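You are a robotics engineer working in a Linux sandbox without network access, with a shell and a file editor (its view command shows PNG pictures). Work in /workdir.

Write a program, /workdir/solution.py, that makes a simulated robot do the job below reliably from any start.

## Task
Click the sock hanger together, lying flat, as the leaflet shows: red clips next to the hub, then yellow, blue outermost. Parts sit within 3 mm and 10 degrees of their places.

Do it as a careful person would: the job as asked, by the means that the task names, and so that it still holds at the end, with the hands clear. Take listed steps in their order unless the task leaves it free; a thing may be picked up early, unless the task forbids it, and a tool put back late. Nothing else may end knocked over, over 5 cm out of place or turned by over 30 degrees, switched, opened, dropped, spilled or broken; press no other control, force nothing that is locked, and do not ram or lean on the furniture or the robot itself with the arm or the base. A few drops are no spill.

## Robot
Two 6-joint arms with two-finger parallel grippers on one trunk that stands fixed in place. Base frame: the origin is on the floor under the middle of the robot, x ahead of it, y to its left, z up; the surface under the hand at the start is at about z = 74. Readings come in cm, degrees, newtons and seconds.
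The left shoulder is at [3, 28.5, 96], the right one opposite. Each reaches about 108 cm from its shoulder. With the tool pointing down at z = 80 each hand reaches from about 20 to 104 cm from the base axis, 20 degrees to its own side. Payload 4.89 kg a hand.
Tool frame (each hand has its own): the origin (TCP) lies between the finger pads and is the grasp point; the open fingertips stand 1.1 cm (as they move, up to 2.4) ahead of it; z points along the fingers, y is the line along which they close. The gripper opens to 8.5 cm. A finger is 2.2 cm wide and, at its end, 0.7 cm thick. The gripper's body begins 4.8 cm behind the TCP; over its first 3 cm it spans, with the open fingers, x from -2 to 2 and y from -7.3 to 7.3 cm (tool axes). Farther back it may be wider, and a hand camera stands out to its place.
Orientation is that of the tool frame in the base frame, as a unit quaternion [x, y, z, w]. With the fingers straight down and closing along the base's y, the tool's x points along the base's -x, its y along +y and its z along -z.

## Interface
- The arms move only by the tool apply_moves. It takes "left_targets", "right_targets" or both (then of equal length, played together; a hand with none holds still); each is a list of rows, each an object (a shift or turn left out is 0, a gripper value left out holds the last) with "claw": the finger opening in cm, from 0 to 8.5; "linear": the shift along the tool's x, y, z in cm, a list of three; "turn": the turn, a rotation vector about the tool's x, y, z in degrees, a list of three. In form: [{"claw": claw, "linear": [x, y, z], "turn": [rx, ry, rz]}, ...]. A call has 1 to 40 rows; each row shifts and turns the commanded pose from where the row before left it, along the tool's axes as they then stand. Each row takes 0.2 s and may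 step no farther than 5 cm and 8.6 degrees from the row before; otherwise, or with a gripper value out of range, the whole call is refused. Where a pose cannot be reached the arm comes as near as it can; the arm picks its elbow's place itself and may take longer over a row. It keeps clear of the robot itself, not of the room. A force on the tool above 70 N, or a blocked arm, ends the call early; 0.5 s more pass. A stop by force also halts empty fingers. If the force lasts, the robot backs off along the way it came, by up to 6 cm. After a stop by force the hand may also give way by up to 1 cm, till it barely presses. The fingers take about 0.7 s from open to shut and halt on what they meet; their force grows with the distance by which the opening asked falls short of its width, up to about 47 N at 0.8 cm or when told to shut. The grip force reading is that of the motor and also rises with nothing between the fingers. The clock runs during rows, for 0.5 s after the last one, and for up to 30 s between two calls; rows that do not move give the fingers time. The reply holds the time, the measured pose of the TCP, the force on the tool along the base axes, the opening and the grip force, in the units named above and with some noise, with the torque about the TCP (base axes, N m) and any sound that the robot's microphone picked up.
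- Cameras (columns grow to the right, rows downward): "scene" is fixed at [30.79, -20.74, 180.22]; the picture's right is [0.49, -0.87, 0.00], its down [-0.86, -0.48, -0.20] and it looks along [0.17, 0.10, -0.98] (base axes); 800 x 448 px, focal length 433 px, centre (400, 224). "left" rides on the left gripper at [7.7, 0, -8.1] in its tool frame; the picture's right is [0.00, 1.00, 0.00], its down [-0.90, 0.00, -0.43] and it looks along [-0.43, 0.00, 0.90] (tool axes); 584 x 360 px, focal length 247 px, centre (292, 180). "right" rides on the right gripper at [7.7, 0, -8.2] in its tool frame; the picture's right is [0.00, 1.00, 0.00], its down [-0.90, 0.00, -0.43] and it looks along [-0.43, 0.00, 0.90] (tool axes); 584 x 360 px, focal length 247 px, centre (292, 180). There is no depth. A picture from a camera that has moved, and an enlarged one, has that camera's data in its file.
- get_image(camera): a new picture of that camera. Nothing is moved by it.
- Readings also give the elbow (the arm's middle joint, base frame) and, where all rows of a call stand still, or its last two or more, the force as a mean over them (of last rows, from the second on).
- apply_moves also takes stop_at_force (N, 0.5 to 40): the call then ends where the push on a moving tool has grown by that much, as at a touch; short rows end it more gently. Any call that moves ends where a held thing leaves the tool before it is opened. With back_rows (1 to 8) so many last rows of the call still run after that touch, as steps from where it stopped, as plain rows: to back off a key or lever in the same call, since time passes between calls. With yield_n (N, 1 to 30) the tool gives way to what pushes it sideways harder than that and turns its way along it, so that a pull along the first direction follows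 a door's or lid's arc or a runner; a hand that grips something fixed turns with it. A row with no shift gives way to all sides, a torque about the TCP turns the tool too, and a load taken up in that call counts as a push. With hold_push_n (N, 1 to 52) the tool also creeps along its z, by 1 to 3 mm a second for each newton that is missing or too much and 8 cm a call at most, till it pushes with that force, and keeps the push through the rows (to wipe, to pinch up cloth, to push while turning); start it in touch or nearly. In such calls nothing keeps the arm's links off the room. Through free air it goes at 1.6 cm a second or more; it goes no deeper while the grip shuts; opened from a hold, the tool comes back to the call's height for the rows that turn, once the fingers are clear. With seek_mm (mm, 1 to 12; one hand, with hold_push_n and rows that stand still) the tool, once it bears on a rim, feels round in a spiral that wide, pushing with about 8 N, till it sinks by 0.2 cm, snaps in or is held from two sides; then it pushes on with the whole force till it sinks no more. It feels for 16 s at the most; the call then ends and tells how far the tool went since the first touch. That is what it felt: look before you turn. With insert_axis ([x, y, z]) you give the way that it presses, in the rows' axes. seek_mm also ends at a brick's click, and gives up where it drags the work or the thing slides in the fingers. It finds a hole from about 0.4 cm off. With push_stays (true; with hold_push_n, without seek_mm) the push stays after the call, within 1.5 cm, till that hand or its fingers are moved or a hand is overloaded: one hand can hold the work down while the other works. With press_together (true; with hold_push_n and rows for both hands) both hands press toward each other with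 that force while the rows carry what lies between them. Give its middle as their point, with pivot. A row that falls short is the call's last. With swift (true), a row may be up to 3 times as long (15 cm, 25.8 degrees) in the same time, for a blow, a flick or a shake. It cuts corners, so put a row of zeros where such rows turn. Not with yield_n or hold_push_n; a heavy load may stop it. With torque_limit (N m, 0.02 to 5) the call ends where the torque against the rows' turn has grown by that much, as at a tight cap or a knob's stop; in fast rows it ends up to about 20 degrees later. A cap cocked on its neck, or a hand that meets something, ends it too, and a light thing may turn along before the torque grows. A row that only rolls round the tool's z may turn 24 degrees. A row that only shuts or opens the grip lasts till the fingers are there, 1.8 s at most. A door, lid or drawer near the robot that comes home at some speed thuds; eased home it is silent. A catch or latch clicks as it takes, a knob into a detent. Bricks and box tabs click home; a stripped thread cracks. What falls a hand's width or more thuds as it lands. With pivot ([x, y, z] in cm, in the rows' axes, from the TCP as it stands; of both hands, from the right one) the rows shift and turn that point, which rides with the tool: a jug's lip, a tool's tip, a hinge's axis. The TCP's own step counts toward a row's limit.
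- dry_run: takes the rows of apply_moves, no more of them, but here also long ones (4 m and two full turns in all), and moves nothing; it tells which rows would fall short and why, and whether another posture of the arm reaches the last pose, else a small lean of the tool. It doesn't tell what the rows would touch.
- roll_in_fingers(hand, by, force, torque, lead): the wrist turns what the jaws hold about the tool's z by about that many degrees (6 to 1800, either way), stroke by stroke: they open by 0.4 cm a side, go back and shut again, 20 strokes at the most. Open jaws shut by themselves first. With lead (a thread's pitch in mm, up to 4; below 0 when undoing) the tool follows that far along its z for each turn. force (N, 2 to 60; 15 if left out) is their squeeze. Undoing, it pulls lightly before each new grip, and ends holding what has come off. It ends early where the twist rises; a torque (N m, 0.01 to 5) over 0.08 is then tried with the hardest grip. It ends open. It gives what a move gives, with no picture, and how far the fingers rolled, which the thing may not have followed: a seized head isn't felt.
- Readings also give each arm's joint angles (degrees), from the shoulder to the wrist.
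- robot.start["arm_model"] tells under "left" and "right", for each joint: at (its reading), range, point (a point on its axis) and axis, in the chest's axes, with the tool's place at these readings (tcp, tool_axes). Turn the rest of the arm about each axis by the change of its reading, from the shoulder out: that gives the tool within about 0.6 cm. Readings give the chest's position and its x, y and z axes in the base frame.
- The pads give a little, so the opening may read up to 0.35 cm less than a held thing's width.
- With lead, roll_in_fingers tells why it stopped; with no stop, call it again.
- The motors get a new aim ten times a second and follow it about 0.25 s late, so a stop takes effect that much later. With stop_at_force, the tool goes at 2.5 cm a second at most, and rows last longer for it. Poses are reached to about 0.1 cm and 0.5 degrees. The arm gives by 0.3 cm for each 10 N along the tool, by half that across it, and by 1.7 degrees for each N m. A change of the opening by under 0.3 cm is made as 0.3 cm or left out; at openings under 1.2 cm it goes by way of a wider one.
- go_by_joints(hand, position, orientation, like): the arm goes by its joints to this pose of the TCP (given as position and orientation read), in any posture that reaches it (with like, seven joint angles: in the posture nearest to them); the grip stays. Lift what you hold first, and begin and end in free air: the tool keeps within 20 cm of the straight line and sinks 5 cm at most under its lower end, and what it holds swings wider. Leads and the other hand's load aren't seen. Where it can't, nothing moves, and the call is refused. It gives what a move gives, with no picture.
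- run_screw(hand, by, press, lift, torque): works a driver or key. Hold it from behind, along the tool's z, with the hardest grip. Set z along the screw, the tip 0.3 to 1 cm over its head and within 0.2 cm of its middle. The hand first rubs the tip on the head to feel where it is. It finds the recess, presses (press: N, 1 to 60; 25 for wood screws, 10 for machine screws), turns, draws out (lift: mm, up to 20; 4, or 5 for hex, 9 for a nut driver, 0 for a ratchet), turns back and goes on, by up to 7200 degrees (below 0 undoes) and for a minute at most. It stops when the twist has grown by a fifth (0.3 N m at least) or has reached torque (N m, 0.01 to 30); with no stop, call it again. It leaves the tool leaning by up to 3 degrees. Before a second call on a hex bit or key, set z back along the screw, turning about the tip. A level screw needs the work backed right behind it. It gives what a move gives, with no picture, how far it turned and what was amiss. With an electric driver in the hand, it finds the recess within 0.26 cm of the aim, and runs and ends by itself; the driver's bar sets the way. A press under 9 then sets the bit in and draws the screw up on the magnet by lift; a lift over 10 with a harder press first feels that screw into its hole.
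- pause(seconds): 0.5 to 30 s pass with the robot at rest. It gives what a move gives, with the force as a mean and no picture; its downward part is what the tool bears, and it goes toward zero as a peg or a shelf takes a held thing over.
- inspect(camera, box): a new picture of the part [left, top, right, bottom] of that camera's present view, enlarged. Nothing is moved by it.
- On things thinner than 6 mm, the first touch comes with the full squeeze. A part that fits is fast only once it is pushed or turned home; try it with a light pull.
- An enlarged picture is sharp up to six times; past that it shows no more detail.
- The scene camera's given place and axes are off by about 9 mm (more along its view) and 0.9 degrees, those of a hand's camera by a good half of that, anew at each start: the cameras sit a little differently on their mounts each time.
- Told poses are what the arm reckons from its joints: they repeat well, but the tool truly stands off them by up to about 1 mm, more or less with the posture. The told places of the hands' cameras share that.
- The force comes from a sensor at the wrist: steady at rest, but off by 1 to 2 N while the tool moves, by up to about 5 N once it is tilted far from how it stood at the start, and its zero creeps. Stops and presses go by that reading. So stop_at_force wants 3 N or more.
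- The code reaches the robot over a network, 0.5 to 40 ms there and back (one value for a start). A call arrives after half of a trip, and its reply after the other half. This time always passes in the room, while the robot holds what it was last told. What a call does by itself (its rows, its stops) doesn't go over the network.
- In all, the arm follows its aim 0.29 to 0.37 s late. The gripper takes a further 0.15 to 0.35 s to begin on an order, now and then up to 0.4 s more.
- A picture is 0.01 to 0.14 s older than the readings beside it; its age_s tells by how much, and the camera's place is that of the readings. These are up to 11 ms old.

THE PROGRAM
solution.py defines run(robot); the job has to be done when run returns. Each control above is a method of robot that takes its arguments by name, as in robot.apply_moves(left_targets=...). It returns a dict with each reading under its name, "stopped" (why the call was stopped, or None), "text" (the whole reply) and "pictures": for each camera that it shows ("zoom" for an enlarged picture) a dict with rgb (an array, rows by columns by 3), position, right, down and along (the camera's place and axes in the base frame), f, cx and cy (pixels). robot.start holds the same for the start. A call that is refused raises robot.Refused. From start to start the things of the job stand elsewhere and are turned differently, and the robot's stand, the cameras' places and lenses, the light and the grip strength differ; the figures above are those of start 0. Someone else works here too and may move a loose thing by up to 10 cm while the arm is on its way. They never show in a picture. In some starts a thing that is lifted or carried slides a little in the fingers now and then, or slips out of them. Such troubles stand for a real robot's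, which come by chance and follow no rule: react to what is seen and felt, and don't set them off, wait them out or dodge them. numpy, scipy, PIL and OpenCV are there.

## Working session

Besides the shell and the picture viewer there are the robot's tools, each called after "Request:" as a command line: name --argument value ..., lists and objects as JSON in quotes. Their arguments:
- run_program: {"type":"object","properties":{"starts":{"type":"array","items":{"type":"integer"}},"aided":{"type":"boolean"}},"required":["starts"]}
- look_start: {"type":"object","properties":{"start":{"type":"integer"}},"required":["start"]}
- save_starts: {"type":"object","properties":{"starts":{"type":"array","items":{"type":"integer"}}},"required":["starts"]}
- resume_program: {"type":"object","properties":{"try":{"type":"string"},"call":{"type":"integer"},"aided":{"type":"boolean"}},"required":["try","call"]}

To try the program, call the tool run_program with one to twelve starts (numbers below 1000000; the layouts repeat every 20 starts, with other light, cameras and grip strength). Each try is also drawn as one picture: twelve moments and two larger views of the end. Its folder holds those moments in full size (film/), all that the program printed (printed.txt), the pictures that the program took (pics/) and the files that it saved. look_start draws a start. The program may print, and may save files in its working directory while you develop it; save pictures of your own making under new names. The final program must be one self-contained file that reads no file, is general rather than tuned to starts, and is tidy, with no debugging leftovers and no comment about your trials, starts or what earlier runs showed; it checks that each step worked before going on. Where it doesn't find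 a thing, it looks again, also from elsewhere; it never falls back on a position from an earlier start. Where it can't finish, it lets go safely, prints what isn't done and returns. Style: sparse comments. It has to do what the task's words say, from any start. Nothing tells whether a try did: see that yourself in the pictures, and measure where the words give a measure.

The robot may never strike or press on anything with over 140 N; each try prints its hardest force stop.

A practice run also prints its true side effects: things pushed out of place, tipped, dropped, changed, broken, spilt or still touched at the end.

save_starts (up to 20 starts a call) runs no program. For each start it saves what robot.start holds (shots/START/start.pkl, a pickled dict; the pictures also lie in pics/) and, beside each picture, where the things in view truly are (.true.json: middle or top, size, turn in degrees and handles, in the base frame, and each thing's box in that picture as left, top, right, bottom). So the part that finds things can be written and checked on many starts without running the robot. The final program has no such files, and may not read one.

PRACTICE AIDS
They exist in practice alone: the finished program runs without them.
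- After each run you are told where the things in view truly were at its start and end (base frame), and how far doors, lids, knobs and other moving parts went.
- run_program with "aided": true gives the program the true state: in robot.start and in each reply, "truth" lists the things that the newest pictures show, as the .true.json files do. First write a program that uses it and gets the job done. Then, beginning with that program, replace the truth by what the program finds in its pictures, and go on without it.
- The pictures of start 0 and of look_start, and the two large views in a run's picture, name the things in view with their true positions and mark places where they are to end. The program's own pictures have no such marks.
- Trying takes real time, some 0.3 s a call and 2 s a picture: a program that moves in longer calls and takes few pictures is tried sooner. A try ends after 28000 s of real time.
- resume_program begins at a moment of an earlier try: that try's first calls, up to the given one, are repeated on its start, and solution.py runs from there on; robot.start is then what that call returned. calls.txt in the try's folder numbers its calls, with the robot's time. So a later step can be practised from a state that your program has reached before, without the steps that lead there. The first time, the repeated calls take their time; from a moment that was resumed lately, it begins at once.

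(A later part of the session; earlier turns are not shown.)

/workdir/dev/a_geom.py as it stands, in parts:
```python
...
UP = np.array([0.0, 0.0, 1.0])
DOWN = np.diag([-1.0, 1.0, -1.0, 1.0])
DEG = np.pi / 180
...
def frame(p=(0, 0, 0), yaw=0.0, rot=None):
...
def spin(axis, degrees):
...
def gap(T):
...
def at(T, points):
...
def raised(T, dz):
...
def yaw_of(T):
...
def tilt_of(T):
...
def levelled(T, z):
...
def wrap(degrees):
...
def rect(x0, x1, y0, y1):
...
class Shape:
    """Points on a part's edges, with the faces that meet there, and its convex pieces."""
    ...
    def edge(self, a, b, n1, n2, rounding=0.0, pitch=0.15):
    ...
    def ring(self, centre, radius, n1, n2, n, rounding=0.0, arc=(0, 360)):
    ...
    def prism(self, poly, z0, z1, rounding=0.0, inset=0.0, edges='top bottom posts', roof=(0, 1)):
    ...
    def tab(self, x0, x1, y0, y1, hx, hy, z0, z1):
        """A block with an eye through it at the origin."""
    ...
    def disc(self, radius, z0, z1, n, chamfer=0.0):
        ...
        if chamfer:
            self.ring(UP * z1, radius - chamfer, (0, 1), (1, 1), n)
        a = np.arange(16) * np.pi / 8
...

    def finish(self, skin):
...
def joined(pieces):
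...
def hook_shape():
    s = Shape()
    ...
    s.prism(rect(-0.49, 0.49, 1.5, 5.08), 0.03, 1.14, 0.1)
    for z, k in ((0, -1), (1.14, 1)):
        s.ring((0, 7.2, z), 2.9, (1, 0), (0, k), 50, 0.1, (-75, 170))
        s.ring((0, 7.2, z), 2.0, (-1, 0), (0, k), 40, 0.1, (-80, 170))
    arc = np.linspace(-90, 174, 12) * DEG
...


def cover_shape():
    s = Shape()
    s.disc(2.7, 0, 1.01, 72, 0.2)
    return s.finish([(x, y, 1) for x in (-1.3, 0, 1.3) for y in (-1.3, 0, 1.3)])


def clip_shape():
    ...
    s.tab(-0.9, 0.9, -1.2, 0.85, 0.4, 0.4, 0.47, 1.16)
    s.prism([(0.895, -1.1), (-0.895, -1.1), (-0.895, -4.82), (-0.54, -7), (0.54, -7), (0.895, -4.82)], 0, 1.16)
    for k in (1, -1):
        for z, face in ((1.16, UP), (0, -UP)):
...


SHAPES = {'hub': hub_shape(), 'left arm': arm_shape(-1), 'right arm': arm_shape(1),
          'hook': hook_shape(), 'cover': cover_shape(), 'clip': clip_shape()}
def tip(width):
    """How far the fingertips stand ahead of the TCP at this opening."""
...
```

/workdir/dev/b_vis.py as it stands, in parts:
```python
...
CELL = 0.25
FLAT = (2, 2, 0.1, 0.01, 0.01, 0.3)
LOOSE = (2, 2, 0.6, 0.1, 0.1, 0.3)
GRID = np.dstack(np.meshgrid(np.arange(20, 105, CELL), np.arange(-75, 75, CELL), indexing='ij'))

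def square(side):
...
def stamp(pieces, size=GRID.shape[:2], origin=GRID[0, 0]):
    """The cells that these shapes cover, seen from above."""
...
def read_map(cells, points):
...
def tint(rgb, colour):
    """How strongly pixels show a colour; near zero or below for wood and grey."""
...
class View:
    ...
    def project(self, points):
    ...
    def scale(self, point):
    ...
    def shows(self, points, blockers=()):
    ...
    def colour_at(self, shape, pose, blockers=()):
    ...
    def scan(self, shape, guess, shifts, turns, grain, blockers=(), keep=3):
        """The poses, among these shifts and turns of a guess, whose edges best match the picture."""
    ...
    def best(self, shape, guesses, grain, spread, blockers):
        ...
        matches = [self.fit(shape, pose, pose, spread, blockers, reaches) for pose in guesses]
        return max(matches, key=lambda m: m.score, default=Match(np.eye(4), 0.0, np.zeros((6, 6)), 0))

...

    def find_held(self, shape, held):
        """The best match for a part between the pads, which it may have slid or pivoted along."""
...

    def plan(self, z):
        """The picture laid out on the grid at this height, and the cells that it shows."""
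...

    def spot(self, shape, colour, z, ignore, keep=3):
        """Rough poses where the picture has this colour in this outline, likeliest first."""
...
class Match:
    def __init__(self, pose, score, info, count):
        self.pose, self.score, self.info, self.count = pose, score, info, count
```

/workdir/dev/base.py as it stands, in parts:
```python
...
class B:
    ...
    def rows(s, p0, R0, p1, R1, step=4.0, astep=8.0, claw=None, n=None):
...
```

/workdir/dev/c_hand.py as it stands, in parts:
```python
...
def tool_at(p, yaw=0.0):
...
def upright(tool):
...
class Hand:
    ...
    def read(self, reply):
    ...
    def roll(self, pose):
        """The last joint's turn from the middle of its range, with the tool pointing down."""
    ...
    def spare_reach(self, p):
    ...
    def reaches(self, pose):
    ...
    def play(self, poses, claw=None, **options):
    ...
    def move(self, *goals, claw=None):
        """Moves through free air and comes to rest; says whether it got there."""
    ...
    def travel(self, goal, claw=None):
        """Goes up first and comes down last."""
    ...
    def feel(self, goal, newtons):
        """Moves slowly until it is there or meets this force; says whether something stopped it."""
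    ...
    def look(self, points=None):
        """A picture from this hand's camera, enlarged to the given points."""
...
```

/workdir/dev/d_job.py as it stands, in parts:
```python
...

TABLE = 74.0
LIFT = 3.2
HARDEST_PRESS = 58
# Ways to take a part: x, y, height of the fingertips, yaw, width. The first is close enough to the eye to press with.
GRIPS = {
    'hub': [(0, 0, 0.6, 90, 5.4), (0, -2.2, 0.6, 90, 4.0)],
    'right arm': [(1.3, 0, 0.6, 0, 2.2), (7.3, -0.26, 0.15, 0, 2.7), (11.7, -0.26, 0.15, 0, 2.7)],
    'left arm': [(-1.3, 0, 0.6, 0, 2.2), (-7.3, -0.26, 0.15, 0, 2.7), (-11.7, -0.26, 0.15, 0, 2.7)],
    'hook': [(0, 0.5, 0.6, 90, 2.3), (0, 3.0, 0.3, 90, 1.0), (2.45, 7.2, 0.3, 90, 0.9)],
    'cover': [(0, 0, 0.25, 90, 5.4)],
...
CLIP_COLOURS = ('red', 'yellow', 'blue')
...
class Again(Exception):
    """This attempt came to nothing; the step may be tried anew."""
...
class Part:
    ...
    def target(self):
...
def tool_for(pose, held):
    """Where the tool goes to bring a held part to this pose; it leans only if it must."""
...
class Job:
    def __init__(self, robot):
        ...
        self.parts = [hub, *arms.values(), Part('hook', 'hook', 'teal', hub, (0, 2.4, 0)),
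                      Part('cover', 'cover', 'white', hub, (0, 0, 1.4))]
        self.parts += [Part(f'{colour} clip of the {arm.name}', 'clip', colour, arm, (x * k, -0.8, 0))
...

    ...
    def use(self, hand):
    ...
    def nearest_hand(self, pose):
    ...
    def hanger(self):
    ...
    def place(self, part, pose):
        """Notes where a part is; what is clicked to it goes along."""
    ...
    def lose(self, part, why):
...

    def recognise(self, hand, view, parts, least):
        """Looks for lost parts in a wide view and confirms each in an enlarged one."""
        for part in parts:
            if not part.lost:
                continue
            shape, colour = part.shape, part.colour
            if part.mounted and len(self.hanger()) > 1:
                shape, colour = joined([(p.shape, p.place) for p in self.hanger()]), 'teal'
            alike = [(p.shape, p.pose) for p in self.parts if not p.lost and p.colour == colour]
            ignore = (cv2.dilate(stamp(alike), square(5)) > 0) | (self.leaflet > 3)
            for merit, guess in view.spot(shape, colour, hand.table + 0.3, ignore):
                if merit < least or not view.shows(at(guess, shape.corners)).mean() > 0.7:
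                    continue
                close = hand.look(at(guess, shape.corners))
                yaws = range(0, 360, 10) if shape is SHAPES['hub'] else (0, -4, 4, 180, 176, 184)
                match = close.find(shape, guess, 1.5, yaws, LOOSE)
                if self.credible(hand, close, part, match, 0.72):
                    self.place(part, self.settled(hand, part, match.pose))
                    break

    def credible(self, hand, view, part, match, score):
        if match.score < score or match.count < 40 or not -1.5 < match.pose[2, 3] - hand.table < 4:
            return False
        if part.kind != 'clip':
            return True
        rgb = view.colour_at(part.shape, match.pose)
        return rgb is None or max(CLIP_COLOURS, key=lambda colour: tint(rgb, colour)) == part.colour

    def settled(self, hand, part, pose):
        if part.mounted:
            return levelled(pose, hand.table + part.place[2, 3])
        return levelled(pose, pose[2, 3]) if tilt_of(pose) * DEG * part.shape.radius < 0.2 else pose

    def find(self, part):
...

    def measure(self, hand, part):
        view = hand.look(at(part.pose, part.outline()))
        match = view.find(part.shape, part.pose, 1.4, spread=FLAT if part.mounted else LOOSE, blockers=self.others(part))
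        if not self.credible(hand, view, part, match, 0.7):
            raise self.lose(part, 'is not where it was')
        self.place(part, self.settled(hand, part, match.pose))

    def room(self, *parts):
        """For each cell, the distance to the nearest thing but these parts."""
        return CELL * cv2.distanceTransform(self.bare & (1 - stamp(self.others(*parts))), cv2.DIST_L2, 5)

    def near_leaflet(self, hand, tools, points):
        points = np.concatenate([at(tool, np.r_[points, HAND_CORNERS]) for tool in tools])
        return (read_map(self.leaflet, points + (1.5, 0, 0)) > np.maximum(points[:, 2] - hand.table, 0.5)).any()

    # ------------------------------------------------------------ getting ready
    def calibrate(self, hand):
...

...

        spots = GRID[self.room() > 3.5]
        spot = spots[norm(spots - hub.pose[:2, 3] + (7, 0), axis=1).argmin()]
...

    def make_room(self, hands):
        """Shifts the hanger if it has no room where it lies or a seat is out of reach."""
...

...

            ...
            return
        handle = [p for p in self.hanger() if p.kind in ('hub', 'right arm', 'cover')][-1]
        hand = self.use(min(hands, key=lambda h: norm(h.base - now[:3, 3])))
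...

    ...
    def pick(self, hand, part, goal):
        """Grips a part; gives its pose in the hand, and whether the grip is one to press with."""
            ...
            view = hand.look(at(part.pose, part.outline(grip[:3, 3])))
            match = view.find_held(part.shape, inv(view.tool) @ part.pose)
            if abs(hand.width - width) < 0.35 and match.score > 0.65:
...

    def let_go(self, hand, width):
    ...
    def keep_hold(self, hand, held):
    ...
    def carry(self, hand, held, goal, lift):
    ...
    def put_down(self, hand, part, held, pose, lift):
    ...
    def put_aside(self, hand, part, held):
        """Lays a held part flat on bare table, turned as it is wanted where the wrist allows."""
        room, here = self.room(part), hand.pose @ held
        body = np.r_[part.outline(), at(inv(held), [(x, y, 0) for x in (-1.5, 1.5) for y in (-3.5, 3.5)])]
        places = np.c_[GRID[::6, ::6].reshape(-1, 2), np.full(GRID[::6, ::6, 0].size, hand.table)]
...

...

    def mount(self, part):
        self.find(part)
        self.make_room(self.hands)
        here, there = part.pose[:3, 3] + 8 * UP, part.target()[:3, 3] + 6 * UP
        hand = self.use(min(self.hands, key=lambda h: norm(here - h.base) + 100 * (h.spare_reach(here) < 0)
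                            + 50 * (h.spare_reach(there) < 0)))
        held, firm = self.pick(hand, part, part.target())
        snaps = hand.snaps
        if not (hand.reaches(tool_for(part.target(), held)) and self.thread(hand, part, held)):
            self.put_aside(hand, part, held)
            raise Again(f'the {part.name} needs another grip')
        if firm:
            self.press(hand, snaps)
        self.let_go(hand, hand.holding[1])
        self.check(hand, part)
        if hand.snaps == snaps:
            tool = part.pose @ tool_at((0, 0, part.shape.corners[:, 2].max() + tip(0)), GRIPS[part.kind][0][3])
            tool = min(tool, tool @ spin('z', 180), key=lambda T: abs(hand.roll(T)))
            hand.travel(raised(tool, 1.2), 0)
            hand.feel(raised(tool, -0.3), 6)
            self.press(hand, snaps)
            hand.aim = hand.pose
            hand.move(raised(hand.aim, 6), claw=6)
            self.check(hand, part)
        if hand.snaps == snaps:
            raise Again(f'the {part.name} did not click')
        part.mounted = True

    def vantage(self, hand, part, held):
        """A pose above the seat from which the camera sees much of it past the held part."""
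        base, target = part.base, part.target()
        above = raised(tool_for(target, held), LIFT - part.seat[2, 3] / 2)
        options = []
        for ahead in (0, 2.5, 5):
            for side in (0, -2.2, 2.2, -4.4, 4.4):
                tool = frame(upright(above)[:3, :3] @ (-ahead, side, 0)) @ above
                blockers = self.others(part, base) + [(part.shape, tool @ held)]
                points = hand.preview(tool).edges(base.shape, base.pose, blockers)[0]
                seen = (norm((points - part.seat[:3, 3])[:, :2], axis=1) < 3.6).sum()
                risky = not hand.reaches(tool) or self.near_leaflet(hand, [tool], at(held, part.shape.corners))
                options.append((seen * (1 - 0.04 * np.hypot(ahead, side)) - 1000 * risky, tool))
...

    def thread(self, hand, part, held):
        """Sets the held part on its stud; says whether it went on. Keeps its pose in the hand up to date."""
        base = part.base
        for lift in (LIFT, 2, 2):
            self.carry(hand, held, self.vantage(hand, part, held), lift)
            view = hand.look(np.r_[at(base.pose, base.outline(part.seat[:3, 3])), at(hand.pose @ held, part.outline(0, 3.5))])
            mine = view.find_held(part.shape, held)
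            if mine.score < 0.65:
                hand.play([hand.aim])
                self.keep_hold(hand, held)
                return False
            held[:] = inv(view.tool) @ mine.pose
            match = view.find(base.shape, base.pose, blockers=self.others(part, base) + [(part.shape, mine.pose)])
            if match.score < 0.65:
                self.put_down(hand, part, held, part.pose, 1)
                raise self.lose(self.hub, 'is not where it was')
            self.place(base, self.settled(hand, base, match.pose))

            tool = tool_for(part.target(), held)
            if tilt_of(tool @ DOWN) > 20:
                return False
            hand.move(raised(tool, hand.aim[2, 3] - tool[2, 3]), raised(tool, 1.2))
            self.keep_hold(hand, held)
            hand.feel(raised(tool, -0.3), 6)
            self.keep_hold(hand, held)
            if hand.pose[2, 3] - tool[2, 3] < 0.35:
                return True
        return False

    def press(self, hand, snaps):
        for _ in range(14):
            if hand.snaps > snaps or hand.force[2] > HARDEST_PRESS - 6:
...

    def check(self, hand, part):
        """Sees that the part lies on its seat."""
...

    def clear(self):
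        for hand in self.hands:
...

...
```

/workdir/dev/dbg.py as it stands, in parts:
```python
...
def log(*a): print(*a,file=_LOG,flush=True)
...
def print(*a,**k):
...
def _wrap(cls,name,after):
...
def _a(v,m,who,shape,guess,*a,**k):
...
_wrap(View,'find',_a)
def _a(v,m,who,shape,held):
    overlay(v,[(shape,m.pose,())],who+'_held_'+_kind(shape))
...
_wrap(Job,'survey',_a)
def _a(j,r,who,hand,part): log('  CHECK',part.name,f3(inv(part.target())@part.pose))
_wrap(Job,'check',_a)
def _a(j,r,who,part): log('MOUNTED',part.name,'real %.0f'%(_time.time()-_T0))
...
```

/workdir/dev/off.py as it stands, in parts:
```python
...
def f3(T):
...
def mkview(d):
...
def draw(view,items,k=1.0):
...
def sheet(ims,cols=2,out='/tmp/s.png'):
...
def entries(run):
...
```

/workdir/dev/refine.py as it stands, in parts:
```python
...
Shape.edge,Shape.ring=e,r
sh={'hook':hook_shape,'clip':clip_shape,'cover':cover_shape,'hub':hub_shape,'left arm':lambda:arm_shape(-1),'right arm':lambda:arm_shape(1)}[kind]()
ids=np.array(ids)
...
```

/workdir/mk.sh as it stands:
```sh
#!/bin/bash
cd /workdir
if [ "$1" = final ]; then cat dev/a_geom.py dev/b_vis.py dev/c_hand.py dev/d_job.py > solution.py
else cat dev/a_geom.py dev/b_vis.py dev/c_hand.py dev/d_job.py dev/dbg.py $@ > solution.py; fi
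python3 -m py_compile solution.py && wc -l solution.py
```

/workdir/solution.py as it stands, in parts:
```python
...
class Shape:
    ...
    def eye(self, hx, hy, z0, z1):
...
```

```bash
cd /workdir && cat > dev/bias.py <<'E'
exec(open('/workdir/dev/off.py').read())
RUNS="010_start0 011_start3 011_start5 011_start8 011_start16 011_start17 011_start18".split()
_cache={}
def data(kind):
    if kind not in _cache:
        _cache[kind]=[(en,mkview(en['d'])) for run in RUNS for en in entries(run) if en['kind']==kind and en['who'] in('measure','pick','thread') and (en['held'] or en['who']=='measure')]
    return _cache[kind]
def bias(kind,sh,label=''):
    M,P,T=[],[],[]; pose=None
    for en,v in data(kind):
        if en['who']=='measure':
            pose=None
            if en['score']<0.8: continue
            p=en['pose']; eye=v.pose[:3,3]; z=en['d']['table']+(0.5 if p[2,3]>74.25 else 0)
            c=at(p,sh.middle*(1,1,0)); p=frame((c-eye)*(z-c[2])/(c[2]-eye[2]))@p
            m=v.best(sh,[p],0.1,(2,2,.001,1e-4,1e-4,.3),()); pose=m.pose
            f=v.best(sh,[pose],0.1,LOOSE,()); M.append([*gap(inv(pose)@f.pose),m.score,f.score])
        elif pose is not None and en['who']=='pick':
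            m=v.best(sh,[pose],0.1,(.5,.5,.001,1e-4,1e-4,.1),()); held=inv(v.tool)@m.pose
            f=v.best(sh,[m.pose],0.1,(.5,.5,.4,.1,.1,.1),()); P.append([*gap(inv(m.pose)@f.pose),m.score,f.score])
        elif pose is not None:
            g=v.tool@held; m=v.best(sh,[g],0.1,(.05,.05,.02,.005,.005,.02),())
            f=v.best(sh,[g],0.1,(.5,.5,.4,.1,.1,.1),()); T.append([*gap(inv(g)@f.pose),m.score,f.score])
    for n,A in (('M',M),('P',P),('T',T)):
        A=np.array(A)*[1,1,1,1/DEG,1/DEG,1/DEG,1,1]
        print(label,n,len(A),'med',np.round(np.median(A,0),2),'mad',np.round(1.5*np.median(abs(A-np.median(A,0)),0),2))
E
cat > /tmp/b1.py <<'E'
exec(open('/workdir/dev/bias.py').read())
np.set_printoptions(suppress=True,linewidth=200)
def clip2(y=None):
    s = Shape()
    s.tab(-0.9, 0.9, -1.2, 0.85, 0.4, 0.4, 0.47, 1.16)
    n=len(s.rows)
    s.prism([(0.9, -1.1), (-0.9, -1.1), (-0.9, -4.82), (-0.55, -7), (0.55, -7), (0.9, -4.82)], 0, 1.16)
    s.rows=s.rows[:n]+[r for r in s.rows[n:] if not (abs(r[1]+1.1)<1e-6 and abs(r[2]-1.16)<1e-6)]
    if y: s.edge((0.9,y,1.16),(-0.9,y,1.16),UP,(0,1,0))
    for k in (1, -1):
        for z, face in ((1.16, UP), (0, -UP)):
            s.edge((0.466 * k, -1.1, z), (0.25 * k, -3.3, z), face, (-k, 0, 0))
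    s.ring((0, -3.6, 1.16), 0.32, (1, 0), (0, 1), 12)
    return s.finish([])
bias('clip',SHAPES['clip'],'old'); bias('clip',clip2(),'drop')
def hook2(cy,z0,z1,rd):
    s = Shape()
    s.tab(-1.15, 1.15, -1.15, 1.6, 0.65, 0.5, 0.49, 1.4)
    s.prism(rect(-0.49, 0.49, 1.5, 5.08), 0.03, 1.14, 0.1)
    for z, k in ((z0, -1), (z1, 1)):
        s.ring((0, cy, z), 2.9, (1, 0), (0, k), 50, rd, (-75, 170))
        s.ring((0, cy, z), 2.0, (-1, 0), (0, k), 40, rd, (-80, 170))
    arc = np.linspace(-90, 174, 12) * DEG
    for a, b in zip(arc, arc[1:]):
        piece = ((2.05, a), (2.9, a), (2.9, b), (2.05, b))
        s.prism([(r * np.cos(t), cy + r * np.sin(t)) for r, t in piece], 0, 1.14, edges='')
    return s.finish([])
bias('hook',SHAPES['hook'],'old'); bias('hook',hook2(7.23,0.03,1.14,0.1),'a'); bias('hook',hook2(7.2,0.06,1.17,0.1),'b'); bias('hook',hook2(7.22,0.0,1.16,0.18),'c')
bias('cover',SHAPES['cover'],'old'); bias('left arm',SHAPES['left arm'],'L'); bias('right arm',SHAPES['right arm'],'R')
E
python3 /tmp/b1.py
```

```text
old M 43 med [ 0.   -0.05  0.08 -0.67 -0.15  0.    0.92  0.93] mad [0.01 0.01 0.03 0.5  0.5  0.03 0.04 0.02]
old P 43 med [-0.   -0.05  0.06 -0.17  0.13 -0.02  0.95  0.95] mad [0.01 0.01 0.02 0.21 0.19 0.03 0.02 0.03]
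old T 42 med [-0.   -0.03  0.05  0.2   0.05 -0.01  0.94  0.95] mad [0.01 0.02 0.03 0.37 0.25 0.12 0.02 0.02]
drop M 43 med [ 0.01 -0.02  0.04 -0.27 -0.26 -0.    0.98  0.98] mad [0.01 0.02 0.03 0.32 0.47 0.02 0.02 0.02]
drop P 43 med [-0.   -0.02  0.02  0.07  0.07 -0.    0.98  0.97] mad [0.   0.01 0.02 0.19 0.23 0.01 0.02 0.03]
drop T 42 med [-0.   -0.01  0.01  0.43  0.03 -0.    0.97  0.98] mad [0.01 0.02 0.03 0.38 0.28 0.13 0.02 0.02]
old M 11 med [ 0.    0.02 -0.04  0.34 -0.06 -0.    0.95  0.97] mad [0.   0.03 0.05 0.14 0.06 0.01 0.03 0.01]
old P 11 med [ 0.01 -0.03  0.04  0.13 -0.32 -0.01  0.84  0.86] mad [0.   0.02 0.03 0.15 0.1  0.02 0.06 0.04]
old T 15 med [-0.    0.09 -0.1   1.18  0.08  0.09  0.89  0.91] mad [0.01 0.03 0.03 0.47 0.4  0.17 0.14 0.05]
a M 11 med [-0.    0.01 -0.03  0.03  0.14 -0.01  0.97  0.97] mad [0.   0.02 0.04 0.22 0.06 0.01 0.01 0.01]
a P 11 med [ 0.   -0.03  0.05 -0.   -0.11 -0.02  0.84  0.85] mad [0.01 0.02 0.02 0.06 0.14 0.02 0.08 0.06]
a T 15 med [-0.    0.09 -0.11  1.22  0.15  0.08  0.9   0.89] mad [0.01 0.03 0.03 0.76 0.4  0.15 0.14 0.04]
b M 11 med [ 0.    0.02 -0.03  0.05 -0.    0.01  0.97  0.97] mad [0.   0.03 0.05 0.17 0.06 0.01 0.01 0.01]
b P 11 med [ 0.   -0.03  0.05 -0.02 -0.14 -0.02  0.84  0.85] mad [0.01 0.02 0.02 0.06 0.18 0.02 0.07 0.03]
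b T 15 med [-0.    0.09 -0.11  1.22  0.15  0.08  0.9   0.9 ] mad [0.01 0.03 0.03 0.76 0.4  0.15 0.14 0.06]
c M 11 med [-0.    0.   -0.01  0.15  0.02  0.    0.94  0.95] mad [0.   0.01 0.04 0.14 0.15 0.03 0.03 0.03]
c P 11 med [ 0.   -0.03  0.05  0.02 -0.18 -0.01  0.84  0.85] mad [0.01 0.02 0.03 0.07 0.17 0.02 0.06 0.05]
c T 15 med [-0.    0.09 -0.1   1.24  0.14  0.09  0.91  0.88] mad [0.01 0.03 0.03 0.76 0.34 0.17 0.13 0.03]
old M 7 med [ 0.   -0.02  0.06 -0.06 -0.03 -0.    0.94  0.93] mad [0.   0.   0.01 0.03 0.02 0.   0.09 0.1 ]
old P 7 med [ 0.   -0.02  0.04 -0.   -0.04 -0.    0.9   0.92] mad [0.   0.   0.01 0.05 0.03 0.   0.02 0.01]
old T 7 med [ 0.   -0.02  0.05  0.09  0.    0.    0.82  0.86] mad [0.   0.01 0.01 0.08 0.08 0.   0.02 0.01]
L M 12 med [-0.01  0.    0.01  0.07  0.28 -0.    0.94  0.93] mad [0.01 0.01 0.02 0.27 0.16 0.01 0.03 0.02]
L P 11 med [-0.   -0.01  0.01 -0.22  0.01 -0.02  0.96  0.97] mad [0.01 0.   0.02 0.18 0.12 0.03 0.04 0.03]
L T 11 med [-0.   -0.   -0.01 -0.05 -0.19  0.06  0.94  0.98] mad [0.06 0.01 0.05 0.29 0.29 0.13 0.05 0.03]
R M 18 med [ 0.02 -0.   -0.04 -0.18 -0.16  0.01  0.9   0.9 ] mad [0.02 0.01 0.06 0.4  0.15 0.01 0.06 0.07]
R P 12 med [-0.01  0.    0.02  0.14 -0.15 -0.    0.85  0.87] mad [0.01 0.01 0.03 0.19 0.21 0.02 0.03 0.04]
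R T 8 med [ 0.05  0.   -0.06 -0.11 -0.52  0.1   0.96  0.96] mad [0.01 0.01 0.02 0.19 0.28 0.17 0.01 0.03]
```

```bash
cd /workdir && cat > /tmp/c.py <<'E'
exec(open('/workdir/dev/off.py').read())
ims=[]
for run in "011_start3 011_start16 011_start17".split():
    for en in entries(run):
        if en['kind']=='cover' and en['who'] in('check','measure') and en['score']>0.6:
            v=mkview(en['d']); m=v.best(SHAPES['cover'],[en['pose']],0.1,LOOSE,()); print(run,en['who'],m.score,m.count)
            u=v.project(at(m.pose,SHAPES['cover'].corners)); c=(u.min(0)+u.max(0))/2; h=np.ptp(u,axis=0).max()*0.58
            k=400/(2*h); im=draw(v,[(SHAPES['cover'],m.pose,())],k)
            ims.append(cv2.getRectSubPix(im,(400,400),tuple(c*k)))
sheet(ims[:6],3)
E
python3 /tmp/c.py
```

```text
011_start3 measure 0.8 165
011_start3 check 0.7878787878787878 165
011_start16 measure 0.9325153374233128 163
011_start16 check 0.7621951219512195 164
011_start17 measure 1.0 131
011_start17 check 0.8 165
```

View /tmp/s.png

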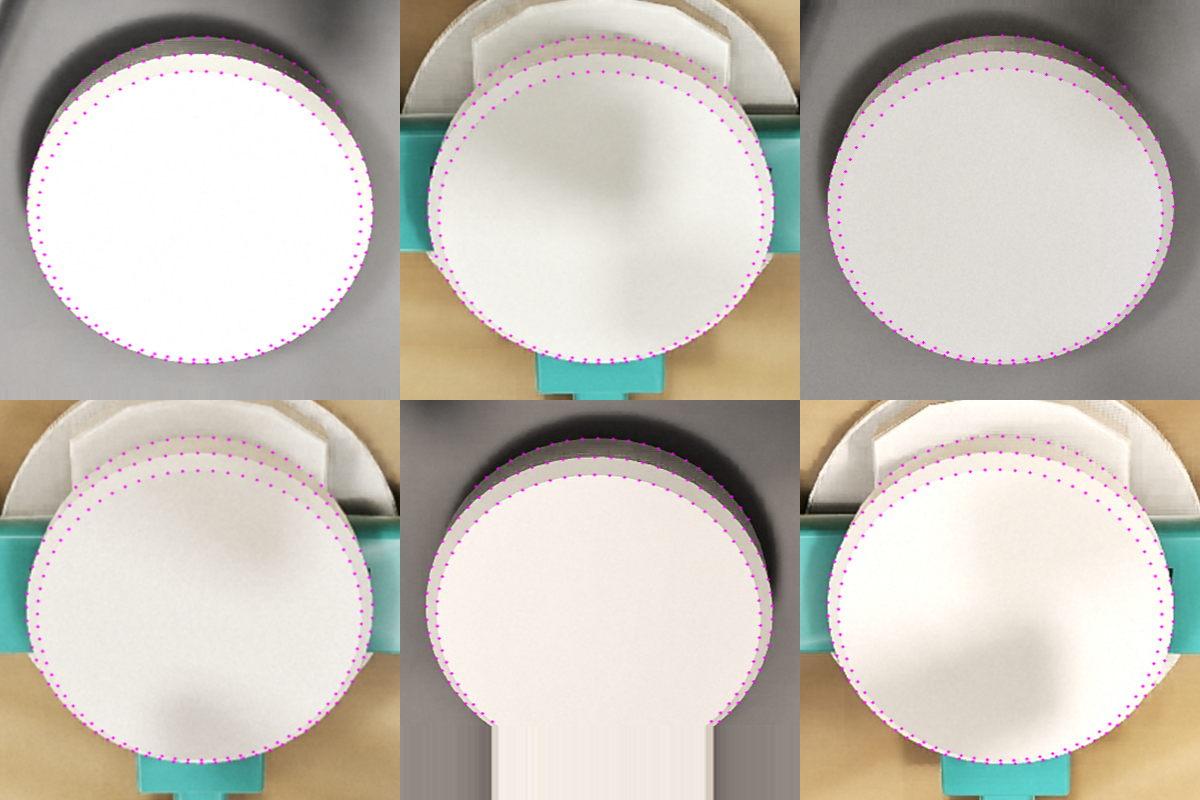

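```bash
cd /workdir && python3 - <<'E'
import re
def sub(f,a,b):
    s=open(f).read(); assert s.count(a)==1,(f,a,s.count(a)); open(f,'w').write(s.replace(a,b))
A,B,C,D=['dev/%s.py'%n for n in('a_geom','b_vis','c_hand','d_job')]
sub(A,"self.ring(UP * z1, radius - chamfer, (0, 1), (1, 1), n)","self.ring(UP * z1, radius - chamfer, (0, 1), (1, 1), n // 3)")
sub(A,"s.disc(2.7, 0, 1.01, 72, 0.2)","s.disc(2.71, 0, 1.01, 72, 0.2)")
sub(A,"""    for z, k in ((0, -1), (1.14, 1)):
        s.ring((0, 7.2, z), 2.9, (1, 0), (0, k), 50, 0.1, (-75, 170))
        s.ring((0, 7.2, z), 2.0, (-1, 0), (0, k), 40, 0.1, (-80, 170))""","""    for z, k in ((0.03, -1), (1.14, 1)):
        s.ring((0, 7.23, z), 2.9, (1, 0), (0, k), 50, 0.1, (-75, 170))
        s.ring((0, 7.23, z), 2.0, (-1, 0), (0, k), 40, 0.1, (-80, 170))""")
sub(A,"""    s.prism([(0.895, -1.1), (-0.895, -1.1), (-0.895, -4.82), (-0.54, -7), (0.54, -7), (0.895, -4.82)], 0, 1.16)
""","""    body = [(-0.9, -1.1), (-0.9, -4.82), (-0.55, -7), (0.55, -7), (0.9, -4.82), (0.9, -1.1)]
    s.prism(body, 0, 1.16, edges='bottom posts')
    for a, b in zip(body, body[1:]):
        s.edge((*a, 1.16), (*b, 1.16), UP, (b[1] - a[1], a[0] - b[0], 0))
""")
sub(B,"""FLAT = (2, 2, 0.1, 0.01, 0.01, 0.3)
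LOOSE = (2, 2, 0.6, 0.1, 0.1, 0.3)
""","""# How far a fit may shift (cm) and turn (rad) a part from where it is expected.
FIRM = (0.05, 0.05, 0.02, 0.005, 0.005, 0.02)
FLAT = (2, 2, 0.03, 0.01, 0.01, 0.3)
LOOSE = (2, 2, 0.6, 0.1, 0.1, 0.3)
""")
sub(B,"return max(matches, key=lambda m: m.score, default=Match(np.eye(4), 0.0, np.zeros((6, 6)), 0))","return max(matches, key=lambda m: m.evidence, default=Match(np.eye(4), 0.0, np.zeros((6, 6)), 0))")
s=open(B).read()
i,j=s.index("    def find_held"),s.index("    def plan")
s=s[:i]+'''    def find_held(self, shape, held, spread=FIRM):
        """The best match for a part between the pads, which it may have slid or pivoted along."""
        guess = self.tool @ held
        match = self.best(shape, [guess], 0.1, spread, ())
        if match.score > 0.92:
            return match
        match = match.unless(self.best(shape, [guess], 0.1, LOOSE, ()))
        if match.score > 0.8:
            return match
        line = np.arange(-12, 13) * 0.12
        shifts = np.array([(x, 0, z) for x in line for z in line[8:]]) @ self.tool[:3, :3].T
        turns = [self.tool @ spin('y', pitch) @ inv(self.tool) for pitch in range(-30, 31, 3)]
        return match.unless(self.best(shape, self.scan(shape, guess, shifts, turns, 0.12, keep=6), 0.12, LOOSE, ()))

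'''+s[j:]
s=s.replace("""        self.pose, self.score, self.info, self.count = pose, score, info, count
""","""        self.pose, self.score, self.info, self.count = pose, score, info, count
        self.evidence = (score - 0.4) * np.sqrt(count)

    def unless(self, other):
        \"\"\"This match, unless the other is clearly better.\"\"\"
        return other if other.evidence > self.evidence + 0.5 else self
""")
open(B,'w').write(s)
E
sed -n '/^def tip/,$p' dev/a_geom.py | head -5
cat > /tmp/t2.py <<'E'
exec(open('/workdir/dev/off.py').read())
for run in sys.argv[1:]:
    print(run); held=None
    for e in entries(run):
        sh=SHAPES.get(e['kind'])
        if e['who']=='measure':
            v=mkview(e['d']); p=e['pose']; t0=time.time()
            ms=[v.find(sh,levelled(p,e['d']['table']+z),1.4) for z in (0.5,0)]
            m=max(ms,key=lambda m:m.evidence); pose=m.pose
            f=v.find(sh,p,1.4,spread=LOOSE)
            line='%3d %-9s %.2f %.2f/%.2f z%5.2f'%(e['n'],e['kind'],ms[0].score,ms[1].score,f.score,m.unless(f).pose[2,3]-e['d']['table'])
        elif e['held']:
            v=mkview(e['d'])
            if e['who']=='pick':
                m=v.find_held(sh,inv(v.tool)@pose,FLAT); held=inv(v.tool)@m.pose
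                line+=' pick %.2f z%5.2f'%(m.score,(inv(pose)@m.pose)[2,3])
            else:
                g=v.tool@held; b=v.find_held(sh,held)
                print(line,'| %.2f n%3d'%(b.score,b.count),f3(inv(g)@b.pose))
E
python3 /tmp/t2.py 011_start17 011_start18 011_start16
```

```text
def tip(width):
    """How far the fingertips stand ahead of the TCP at this opening."""
    return np.sqrt(5.75 ** 2 - (width / 2 - 0.55) ** 2) - 3.32


011_start17
 24 right arm 0.98 0.67/0.98 z 0.50 pick 0.83 z 0.00 | 0.96 n134 [ 0.00  0.01 -0.00 | -0.0 -0.0  0.4]
 33 left arm  0.96 0.75/0.96 z 0.50 pick 0.96 z 0.00 | 0.94 n143 [-0.00 -0.00 -0.00 | -0.0  0.0  0.2]
 39 hook      0.97 0.66/0.97 z 0.50 pick 0.83 z 0.01 | 0.99 n146 [-0.01  0.01 -0.00 | -0.0  0.0  0.1]
 45 cover     1.00 0.59/1.00 z 0.50 pick 0.98 z 0.00 | 0.93 n 88 [ 0.00 -0.00  0.00 |  0.0  0.0  0.0]
 51 clip      0.98 0.60/0.98 z 0.50 pick 0.93 z 0.01 | 0.96 n150 [-0.01 -0.00 -0.00 |  0.0 -0.0  0.2]
 57 clip      0.93 0.57/0.92 z 0.50 pick 0.98 z 0.01 | 0.96 n154 [ 0.00  0.07 -0.01 |  4.2 -0.0 -0.3]
 63 clip      1.00 0.54/1.00 z 0.51 pick 0.94 z 0.00 | 1.00 n156 [-0.01 -0.00 -0.00 | -0.0 -0.0  0.1]
 69 clip      0.99 0.58/0.99 z 0.51 pick 0.97 z 0.00 | 0.99 n156 [-0.00 -0.01 -0.00 | -0.0 -0.0 -0.0]
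 75 clip      1.00 0.62/1.00 z 0.50 pick 0.95 z 0.00 | 1.00 n156 [-0.01 -0.00 -0.00 |  0.0 -0.0  0.1]
 81 clip      1.00 0.56/1.00 z 0.50 pick 0.96 z 0.00 | 0.98 n152 [-0.00 -0.00 -0.00 |  0.0 -0.0 -0.0]
011_start18
 25 right arm 0.94 0.83/0.94 z 0.50 pick 0.97 z 0.01 | 0.95 n132 [ 0.01 -0.00 -0.00 |  0.0 -0.0 -0.1]
 31 left arm  0.94 0.72/0.92 z 0.51 pick 0.97 z-0.00 | 0.98 n171 [ 0.10  0.02  0.07 |  0.4 -6.5  0.3]
 31 left arm  0.94 0.72/0.92 z 0.51 pick 0.97 z-0.00 | 0.97 n162 [ 0.19  0.01  0.55 |  0.9 -22.4 -0.0]
 40 left arm  0.63 0.95/0.94 z-0.00 pick 0.97 z 0.00 | 0.96 n132 [-0.00 -0.00 -0.00 |  0.0 -0.0 -0.1]
 46 hook      0.98 0.77/0.98 z 0.50 pick 0.91 z 0.01 | 0.92 n143 [ 0.01  0.00 -0.00 |  0.0  0.0 -0.0]
 53 hook      0.61 0.97/0.97 z-0.01 pick 0.91 z 0.01 | 0.89 n157 [-0.01  0.12 -0.14 |  1.2  0.1  0.2]
 53 hook      0.61 0.97/0.97 z-0.01 pick 0.91 z 0.01 | 0.86 n159 [-0.02  0.16 -0.17 |  2.2  0.9  0.3]
 53 hook      0.61 0.97/0.97 z-0.01 pick 0.91 z 0.01 | 0.86 n159 [-0.01  0.15 -0.16 |  2.2  0.3  0.2]
 64 hook      0.65 0.93/0.93 z-0.00 pick 0.89 z 0.01 | 0.86 n161 [-0.00  0.01 -0.00 | -0.0 -0.0  0.1]
 71 hook      0.62 0.97/0.97 z-0.01 pick 0.96 z 0.01 | 0.83 n159 [ 0.00  0.02 -0.00 | -0.0  0.0  0.2]
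 77 cover     1.00 0.47/0.99 z 0.50 pick 0.95 z 0.00 | 0.86 n 86 [-0.00 -0.00  0.00 |  0.0  0.0  0.0]
 83 clip      0.99 0.61/0.99 z 0.51 pick 0.99 z 0.01 | 0.99 n152 [-0.01  0.06 -0.01 |  3.1  0.4  0.2]
 89 clip      0.96 0.61/0.99 z 0.51 pick 0.97 z 0.01 | 0.98 n153 [ 0.00 -0.00 -0.00 |  0.1 -0.0 -0.0]
 95 clip      1.00 0.57/0.99 z 0.51 pick 0.97 z 0.01 | 0.97 n154 [ 0.00 -0.00  0.00 |  0.1  0.0  0.0]
101 clip      0.98 0.56/0.97 z 0.52 pick 0.95 z 0.01 | 0.99 n152 [-0.01  0.13 -0.09 |  9.3  0.1  0.3]
111 clip      0.99 0.58/0.99 z 0.51 pick 0.96 z 0.01 | 0.95 n154 [ 0.00  0.00 -0.00 |  0.1  0.0 -0.1]
117 clip      1.00 0.60/1.00 z 0.51 pick 0.99 z 0.01 | 0.98 n152 [ 0.02  0.02  0.03 |  2.8 -0.7 -0.2]
011_start16
 31 right arm 0.95 0.82/0.95 z 0.50 pick 0.84 z 0.00 | 0.91 n144 [ 0.01  0.01 -0.00 |  0.0 -0.0 -0.0]
 37 left arm  0.96 0.73/0.93 z 0.50 pick 0.85 z 0.02 | 0.86 n188 [-0.00 -0.00 -0.00 |  0.0 -0.0 -0.0]
 43 hook      0.96 0.75/0.97 z 0.50 pick 0.83 z 0.01 | 0.88 n170 [ 0.01  0.12 -0.14 |  1.6 -0.3  0.3]
 51 cover     0.97 0.47/0.97 z 0.50 pick 0.90 z 0.01 | 0.86 n 86 [ 0.00 -0.00  0.00 |  0.0  0.0 -0.0]
 57 clip      0.99 0.60/1.00 z 0.52 pick 0.99 z 0.01 | 0.97 n158 [-0.00 -0.00 -0.00 |  0.1  0.0  0.1]
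 63 clip      0.96 0.64/0.96 z 0.51 pick 0.99 z 0.00 | 0.96 n157 [-0.00 -0.00 -0.00 |  0.1  0.0  0.0]
 69 clip      0.99 0.58/0.99 z 0.52 pick 0.99 z 0.00 | 0.99 n158 [-0.00 -0.01 -0.00 | -0.0 -0.0  0.1]
 75 clip      0.99 0.58/0.98 z 0.52 pick 0.99 z 0.01 | 0.98 n156 [-0.00 -0.01  0.00 |  0.0 -0.0  0.1]
 81 clip      0.99 0.65/0.99 z 0.51 pick 0.99 z-0.00 | 1.00 n154 [-0.00 -0.01 -0.00 |  0.0  0.0  0.0]
 87 clip      0.99 0.65/0.99 z 0.51 pick 0.99 z 0.00 | 0.97 n158 [-0.00 -0.00 -0.00 |  0.1  0.0  0.0]
```

```bash
cd /workdir && cat > /tmp/c.py <<'E'
exec(open('/workdir/dev/off.py').read())
ims=[]; sh=SHAPES['hook']
for run,n0 in (("011_start18",53),("011_start16",43)):
    E=[e for e in entries(run) if e['n']>=n0][:3]
    v=mkview(E[0]['d']); p=E[0]['pose']
    pose=max([v.find(sh,levelled(p,E[0]['d']['table']+z),1.4) for z in (0.5,0)],key=lambda m:m.evidence).pose
    v=mkview(E[1]['d']); m=v.find_held(sh,inv(v.tool)@pose,FLAT); held=inv(v.tool)@m.pose
    for v,g in ((v,m.pose),(mkview(E[2]['d']),None)):
        if g is None: g=v.tool@held
        c=v.project(at(g,(0,1.2,1.4))); h=v.scale(g[:3,3])*3.2; k=600/(2*h)
        ims.append(cv2.getRectSubPix(draw(v,[(sh,g,())],k),(440,600),tuple((c+.5)*k-.5)))
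sheet(ims,4)
E
python3 /tmp/c.py
```

```text
(no output)
```

View /tmp/s.png

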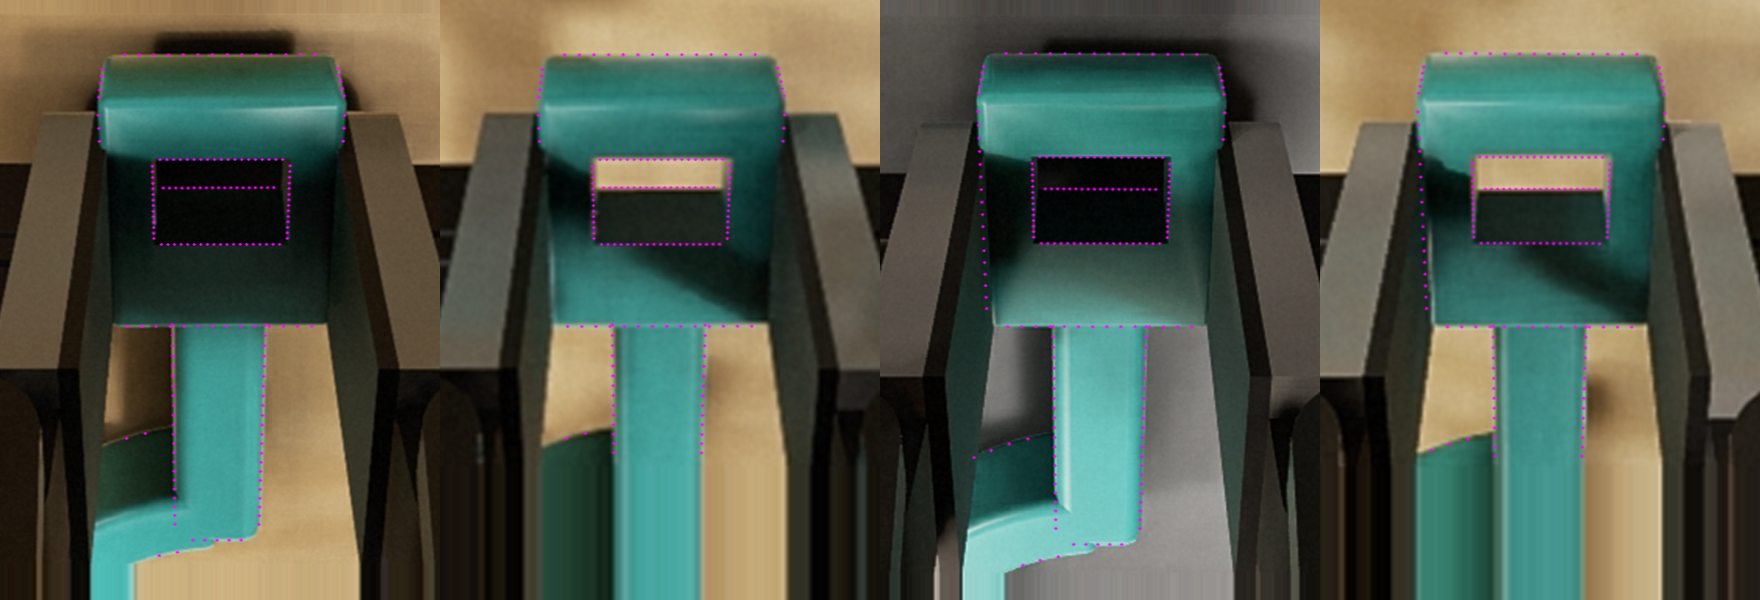

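```bash
cd /workdir && cp dev/d_job.py dev/d_job_v1.bak && python3 - <<'E'
def sub(f,a,b):
    s=open(f).read(); assert s.count(a)==1,(f,a,s.count(a)); open(f,'w').write(s.replace(a,b))
def block(f,start,end,new):
    s=open(f).read(); i=s.index(start); j=s.index(end,i); open(f,'w').write(s[:i]+new+s[j:])
A,B,C,D=['dev/%s.py'%n for n in('a_geom','b_vis','c_hand','d_job')]
sub(B,"self.evidence + 0.5 else","self.evidence + 1.2 else")
sub(B,"return max(matches, key=lambda m: m.evidence, default=Match(np.eye(4), 0.0, np.zeros((6, 6)), 0))","return likeliest(matches)")
s=open(B).read().rstrip()+'''


def likeliest(matches):
    return max(matches, key=lambda match: match.evidence, default=Match(np.eye(4), 0.0, np.zeros((6, 6)), 0))


'''
open(B,'w').write(s)
sub(D,"TABLE = 74.0\n","TABLE = 74.0\nTRAY_FLOOR = 0.5\n")
sub(D,"hub, (0, 0, 1.4))]","hub, (0, 0, 1.44))]")
block(D,"    def recognise","    def settled",'''    def recognise(self, hand, view, parts, least):
        """Looks for lost parts in a wide view and confirms each in an enlarged one."""
        for part in parts:
            if not part.lost:
                continue
            shape, colour = part.shape, part.colour
            if part.mounted and len(self.hanger()) > 1:
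                shape, colour = joined([(p.shape, p.place) for p in self.hanger()]), 'teal'
            alike = [(p.shape, p.pose) for p in self.parts[1:] if not p.lost and p.colour == colour]
            ignore = (cv2.dilate(stamp(alike), square(5)) > 0) | (self.leaflet > 3)
            matches = []
            for merit, guess in view.spot(shape, colour, hand.table + 0.3, ignore):
                if merit < least or likeliest(matches).score > 0.84 or view.shows(at(guess, shape.corners)).mean() < 0.7:
                    continue
                close = hand.look(at(guess, shape.corners))
                yaws = range(0, 360, 10) if shape is SHAPES['hub'] else (0, -4, 4, 180, 176, 184)
                match = close.find(shape, guess, 1.5, yaws, LOOSE)
                known = any(norm(at(match.pose, shape.middle) - at(pose, other.middle)) < 1.5 for other, pose in alike)
                if self.credible(hand, close, part, match) and not known:
                    matches.append(match)
            if matches:
                self.place(part, self.settled(hand, part, likeliest(matches).pose, shape is not part.shape))

    def credible(self, hand, view, part, match):
        if match.score < 0.7 or match.count < 40 or not -1.5 < match.pose[2, 3] - hand.table < 4:
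            return False
        if part.kind != 'clip':
            return True
        rgb = view.colour_at(part.shape, match.pose)
        return rgb is None or max(CLIP_COLOURS, key=lambda colour: tint(rgb, colour)) == part.colour

''')
sub(D,"likeliest(matches).pose, shape is not part.shape))","likeliest(matches).pose))")
block(D,"    def measure","    def near_leaflet",'''    def measure(self, hand, part):
        view, others = hand.look(at(part.pose, part.outline())), self.others(part)
        match = likeliest(view.find(part.shape, levelled(part.pose, hand.table + z), 1.4, blockers=others)
                          for z in ([part.place[2, 3]] if part.mounted else [TRAY_FLOOR, 0]))
        if match.score < 0.9 and not part.mounted:
            match = match.unless(view.find(part.shape, part.pose, 1.4, spread=LOOSE, blockers=others))
        if not self.credible(hand, view, part, match):
            raise self.lose(part, 'is not where it was')
        self.place(part, self.settled(hand, part, match.pose))

    def room(self, pieces):
        """For each cell, the distance to these pieces or to the end of the bare table."""
        return CELL * cv2.distanceTransform(self.bare & (1 - stamp(pieces)), cv2.DIST_L2, 5)

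''')
sub(D,"spots = GRID[self.room() > 3.5]","spots = GRID[self.room(self.others()) > 3.5]")
block(D,"    def make_room","        handle = ",'''    def make_room(self, hands, *next_parts):
        """Shifts the hanger if it has no room where it lies or a seat is out of reach."""
        self.find(self.hub)
        now = self.hub.pose
        outline = np.concatenate([at(p.place, p.shape.corners) for p in self.parts])
        seats = [(self.nearest_hand(p.pose), p.place[:3, 3] + 7 * UP) for p in self.parts if not p.mounted and not p.lost]

        def margin(room, places, yaw):
            body = places[:, None] + at(frame(yaw=yaw), outline)
            margins = [read_map(room, body).min(1) - 0.4, read_map(room, body + (3.5, 0, 0)).min(1) - 0.4]
            return np.min(margins + [hand.spare_reach(places + at(frame(yaw=yaw), p)) - 2 for hand, p in seats], axis=0)

        present = margin(self.room(self.others(*self.hanger(), *next_parts)), now[None, :3, 3], yaw_of(now))[0]
        if present > 0:
            return
        room = self.room(self.others(*self.hanger()))
        shifts = np.array([(x, y, 0) for x in range(-20, 21) for y in range(-16, 17)], float)
        options = []
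        for yaw in range(-130, -49, 5):
            merit = np.minimum(margin(room, now[:3, 3] + shifts, yaw), 2) - 0.05 * norm(shifts, axis=1)
            options.append((merit.max() - 0.005 * abs(wrap(yaw - yaw_of(now))), yaw, merit.argmax()))
        _, yaw, k = max(options)
        if margin(room, now[None, :3, 3] + shifts[k], yaw)[0] < present + 0.5:
            return
''')
sub(D,"match = view.find_held(part.shape, inv(view.tool) @ part.pose)","match = view.find_held(part.shape, inv(view.tool) @ part.pose, FLAT)")
sub(D,"        room, here = self.room(part), hand.pose @ held\n","""        room = self.room(self.others(part) + [(p.shape, self.hub.pose @ p.place) for p in self.parts])
        here = hand.pose @ held
""")
block(D,"    def mount","    def vantage",'''    def mount(self, part):
        hand = self.click(part)
        seated = self.on_seat(hand, part)
        if part.mounted and not seated:
            self.lose(self.hub, 'may have moved')
            self.find(self.hub)
            hand = self.use(self.nearest_hand(part.pose))
            hand.travel(tool_at(part.pose[:3, 3] + 8 * UP), 6)
            seated = self.on_seat(hand, part)
        if not seated:
            part.mounted = False
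            self.lose(self.hub, 'may have moved')
            raise self.lose(part, 'is not on its seat')
        if not part.mounted:
            raise Again(f'the {part.name} did not click')

    def click(self, part):
        """Fetches a part and presses it onto its stud; gives the hand that did it."""
        self.find(self.hub)
        self.find(part)
        self.make_room(self.hands, part)
        here, there = part.pose[:3, 3] + 8 * UP, part.target()[:3, 3] + 6 * UP
        hand = self.use(min(self.hands, key=lambda h: norm(here - h.base) + 100 * (h.spare_reach(here) < 0)
                            + 50 * (h.spare_reach(there) < 0)))
        held, firm = self.pick(hand, part, part.target())
        snaps = hand.snaps
        if not (hand.reaches(tool_for(part.target(), held)) and self.thread(hand, part, held)):
            self.put_aside(hand, part, held)
            raise Again(f'the {part.name} needs another grip')
        if firm:
            self.press(hand, snaps)
        self.let_go(hand, hand.holding[1])
        if hand.snaps == snaps and self.on_seat(hand, part):
            tool = part.pose @ tool_at((0, 0, part.shape.corners[:, 2].max() + tip(0)), GRIPS[part.kind][0][3])
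            tool = min(upright(tool), upright(tool) @ spin('z', 180), key=lambda T: abs(hand.roll(T)))
            hand.travel(raised(tool, 1.2), 0)
            hand.feel(raised(tool, -0.3), 6)
            self.press(hand, snaps)
            hand.aim = hand.pose
            hand.move(raised(hand.aim, 2))
            hand.move(raised(hand.aim, 4), claw=6)
        part.mounted = hand.snaps > snaps
        return hand

''')
block(D,"    def thread","    def press",'''    def thread(self, hand, part, held):
        """Sets the held part on its stud; says whether it went on. Keeps its pose in the hand up to date."""
        base, lift = part.base, max(LIFT, 0.55 * part.shape.radius)
        for offset in (0, -0.13, 0.13):
            self.carry(hand, held, self.vantage(hand, part, held), 2 if offset else lift)
            view = hand.look(np.r_[at(base.pose, base.outline(part.seat[:3, 3])),
                                   at(hand.pose @ held, part.outline(inv(held)[:3, 3]))])
            mine = view.find_held(part.shape, held)
            if mine.score < 0.65:
                hand.play([hand.aim])
                self.keep_hold(hand, held)
                return False
            held[:] = inv(view.tool) @ mine.pose
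            match = view.find(base.shape, base.pose, 1.4, blockers=self.others(part, base) + [(part.shape, mine.pose)])
            if match.score < 0.6:
                self.put_down(hand, part, held, part.pose, 1)
                raise self.lose(self.hub, 'is not where it was')
            self.place(base, self.settled(hand, base, match.pose))

            tool = tool_for(part.target(), held) @ frame((offset, 0, 0))
            if tilt_of(tool @ DOWN) > 20:
                return False
            hand.move(raised(tool, hand.aim[2, 3] - tool[2, 3]))
            self.keep_hold(hand, held)
            hand.feel(raised(hand.aim, tool[2, 3] - 0.3 - hand.aim[2, 3]), 6)
            self.keep_hold(hand, held)
            if hand.pose[2, 3] - tool[2, 3] < 0.35:
                return True
        return False

''')
block(D,"    def check","    def clear",'''    def on_seat(self, hand, part):
        base, part.pose = part.base, part.target()
        view = hand.look(at(part.pose, np.r_[part.outline(0, 7), (4, 4, 0) * np.c_[rect(-1, 1, -1, 1), np.zeros(4)]]))
        mine = view.find(part.shape, part.pose, spread=LOOSE, blockers=self.others(part))
        if mine.score < 0.55:
            return False
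        part.pose = mine.pose
        match = view.find(base.shape, base.pose, blockers=self.others(base))
        if match.score > 0.55:
            self.place(base, self.settled(hand, base, match.pose))
        elif not part.mounted:
            return False
        off = gap(inv(part.target()) @ mine.pose)
        return norm(off[:3]) < 0.3 and norm(off[3:5] if part.kind == 'cover' else off[3:]) < 8 * DEG

''')
G='dev/dbg.py'
sub(G,"def _a(v,m,who,shape,held):","def _a(v,m,who,shape,held,*a):")
sub(G,"""def _a(j,r,who,hand,part): log('  CHECK',part.name,f3(inv(part.target())@part.pose))
_wrap(Job,'check',_a)""","""def _a(j,r,who,hand,part): log('  CHECK',part.name,r)
_wrap(Job,'on_seat',_a)""")
E
./mk.sh; grep -n "def lose" -A5 dev/d_job.py
```

```text
1196 solution.py
101:    def lose(self, part, why):
102-        for other in self.hanger() if part.mounted else [part]:
103-            other.lost, other.misses = True, 0
104-        return Again(f'the {part.name} {why}')
105-
106-    # ------------------------------------------------------------ finding
```

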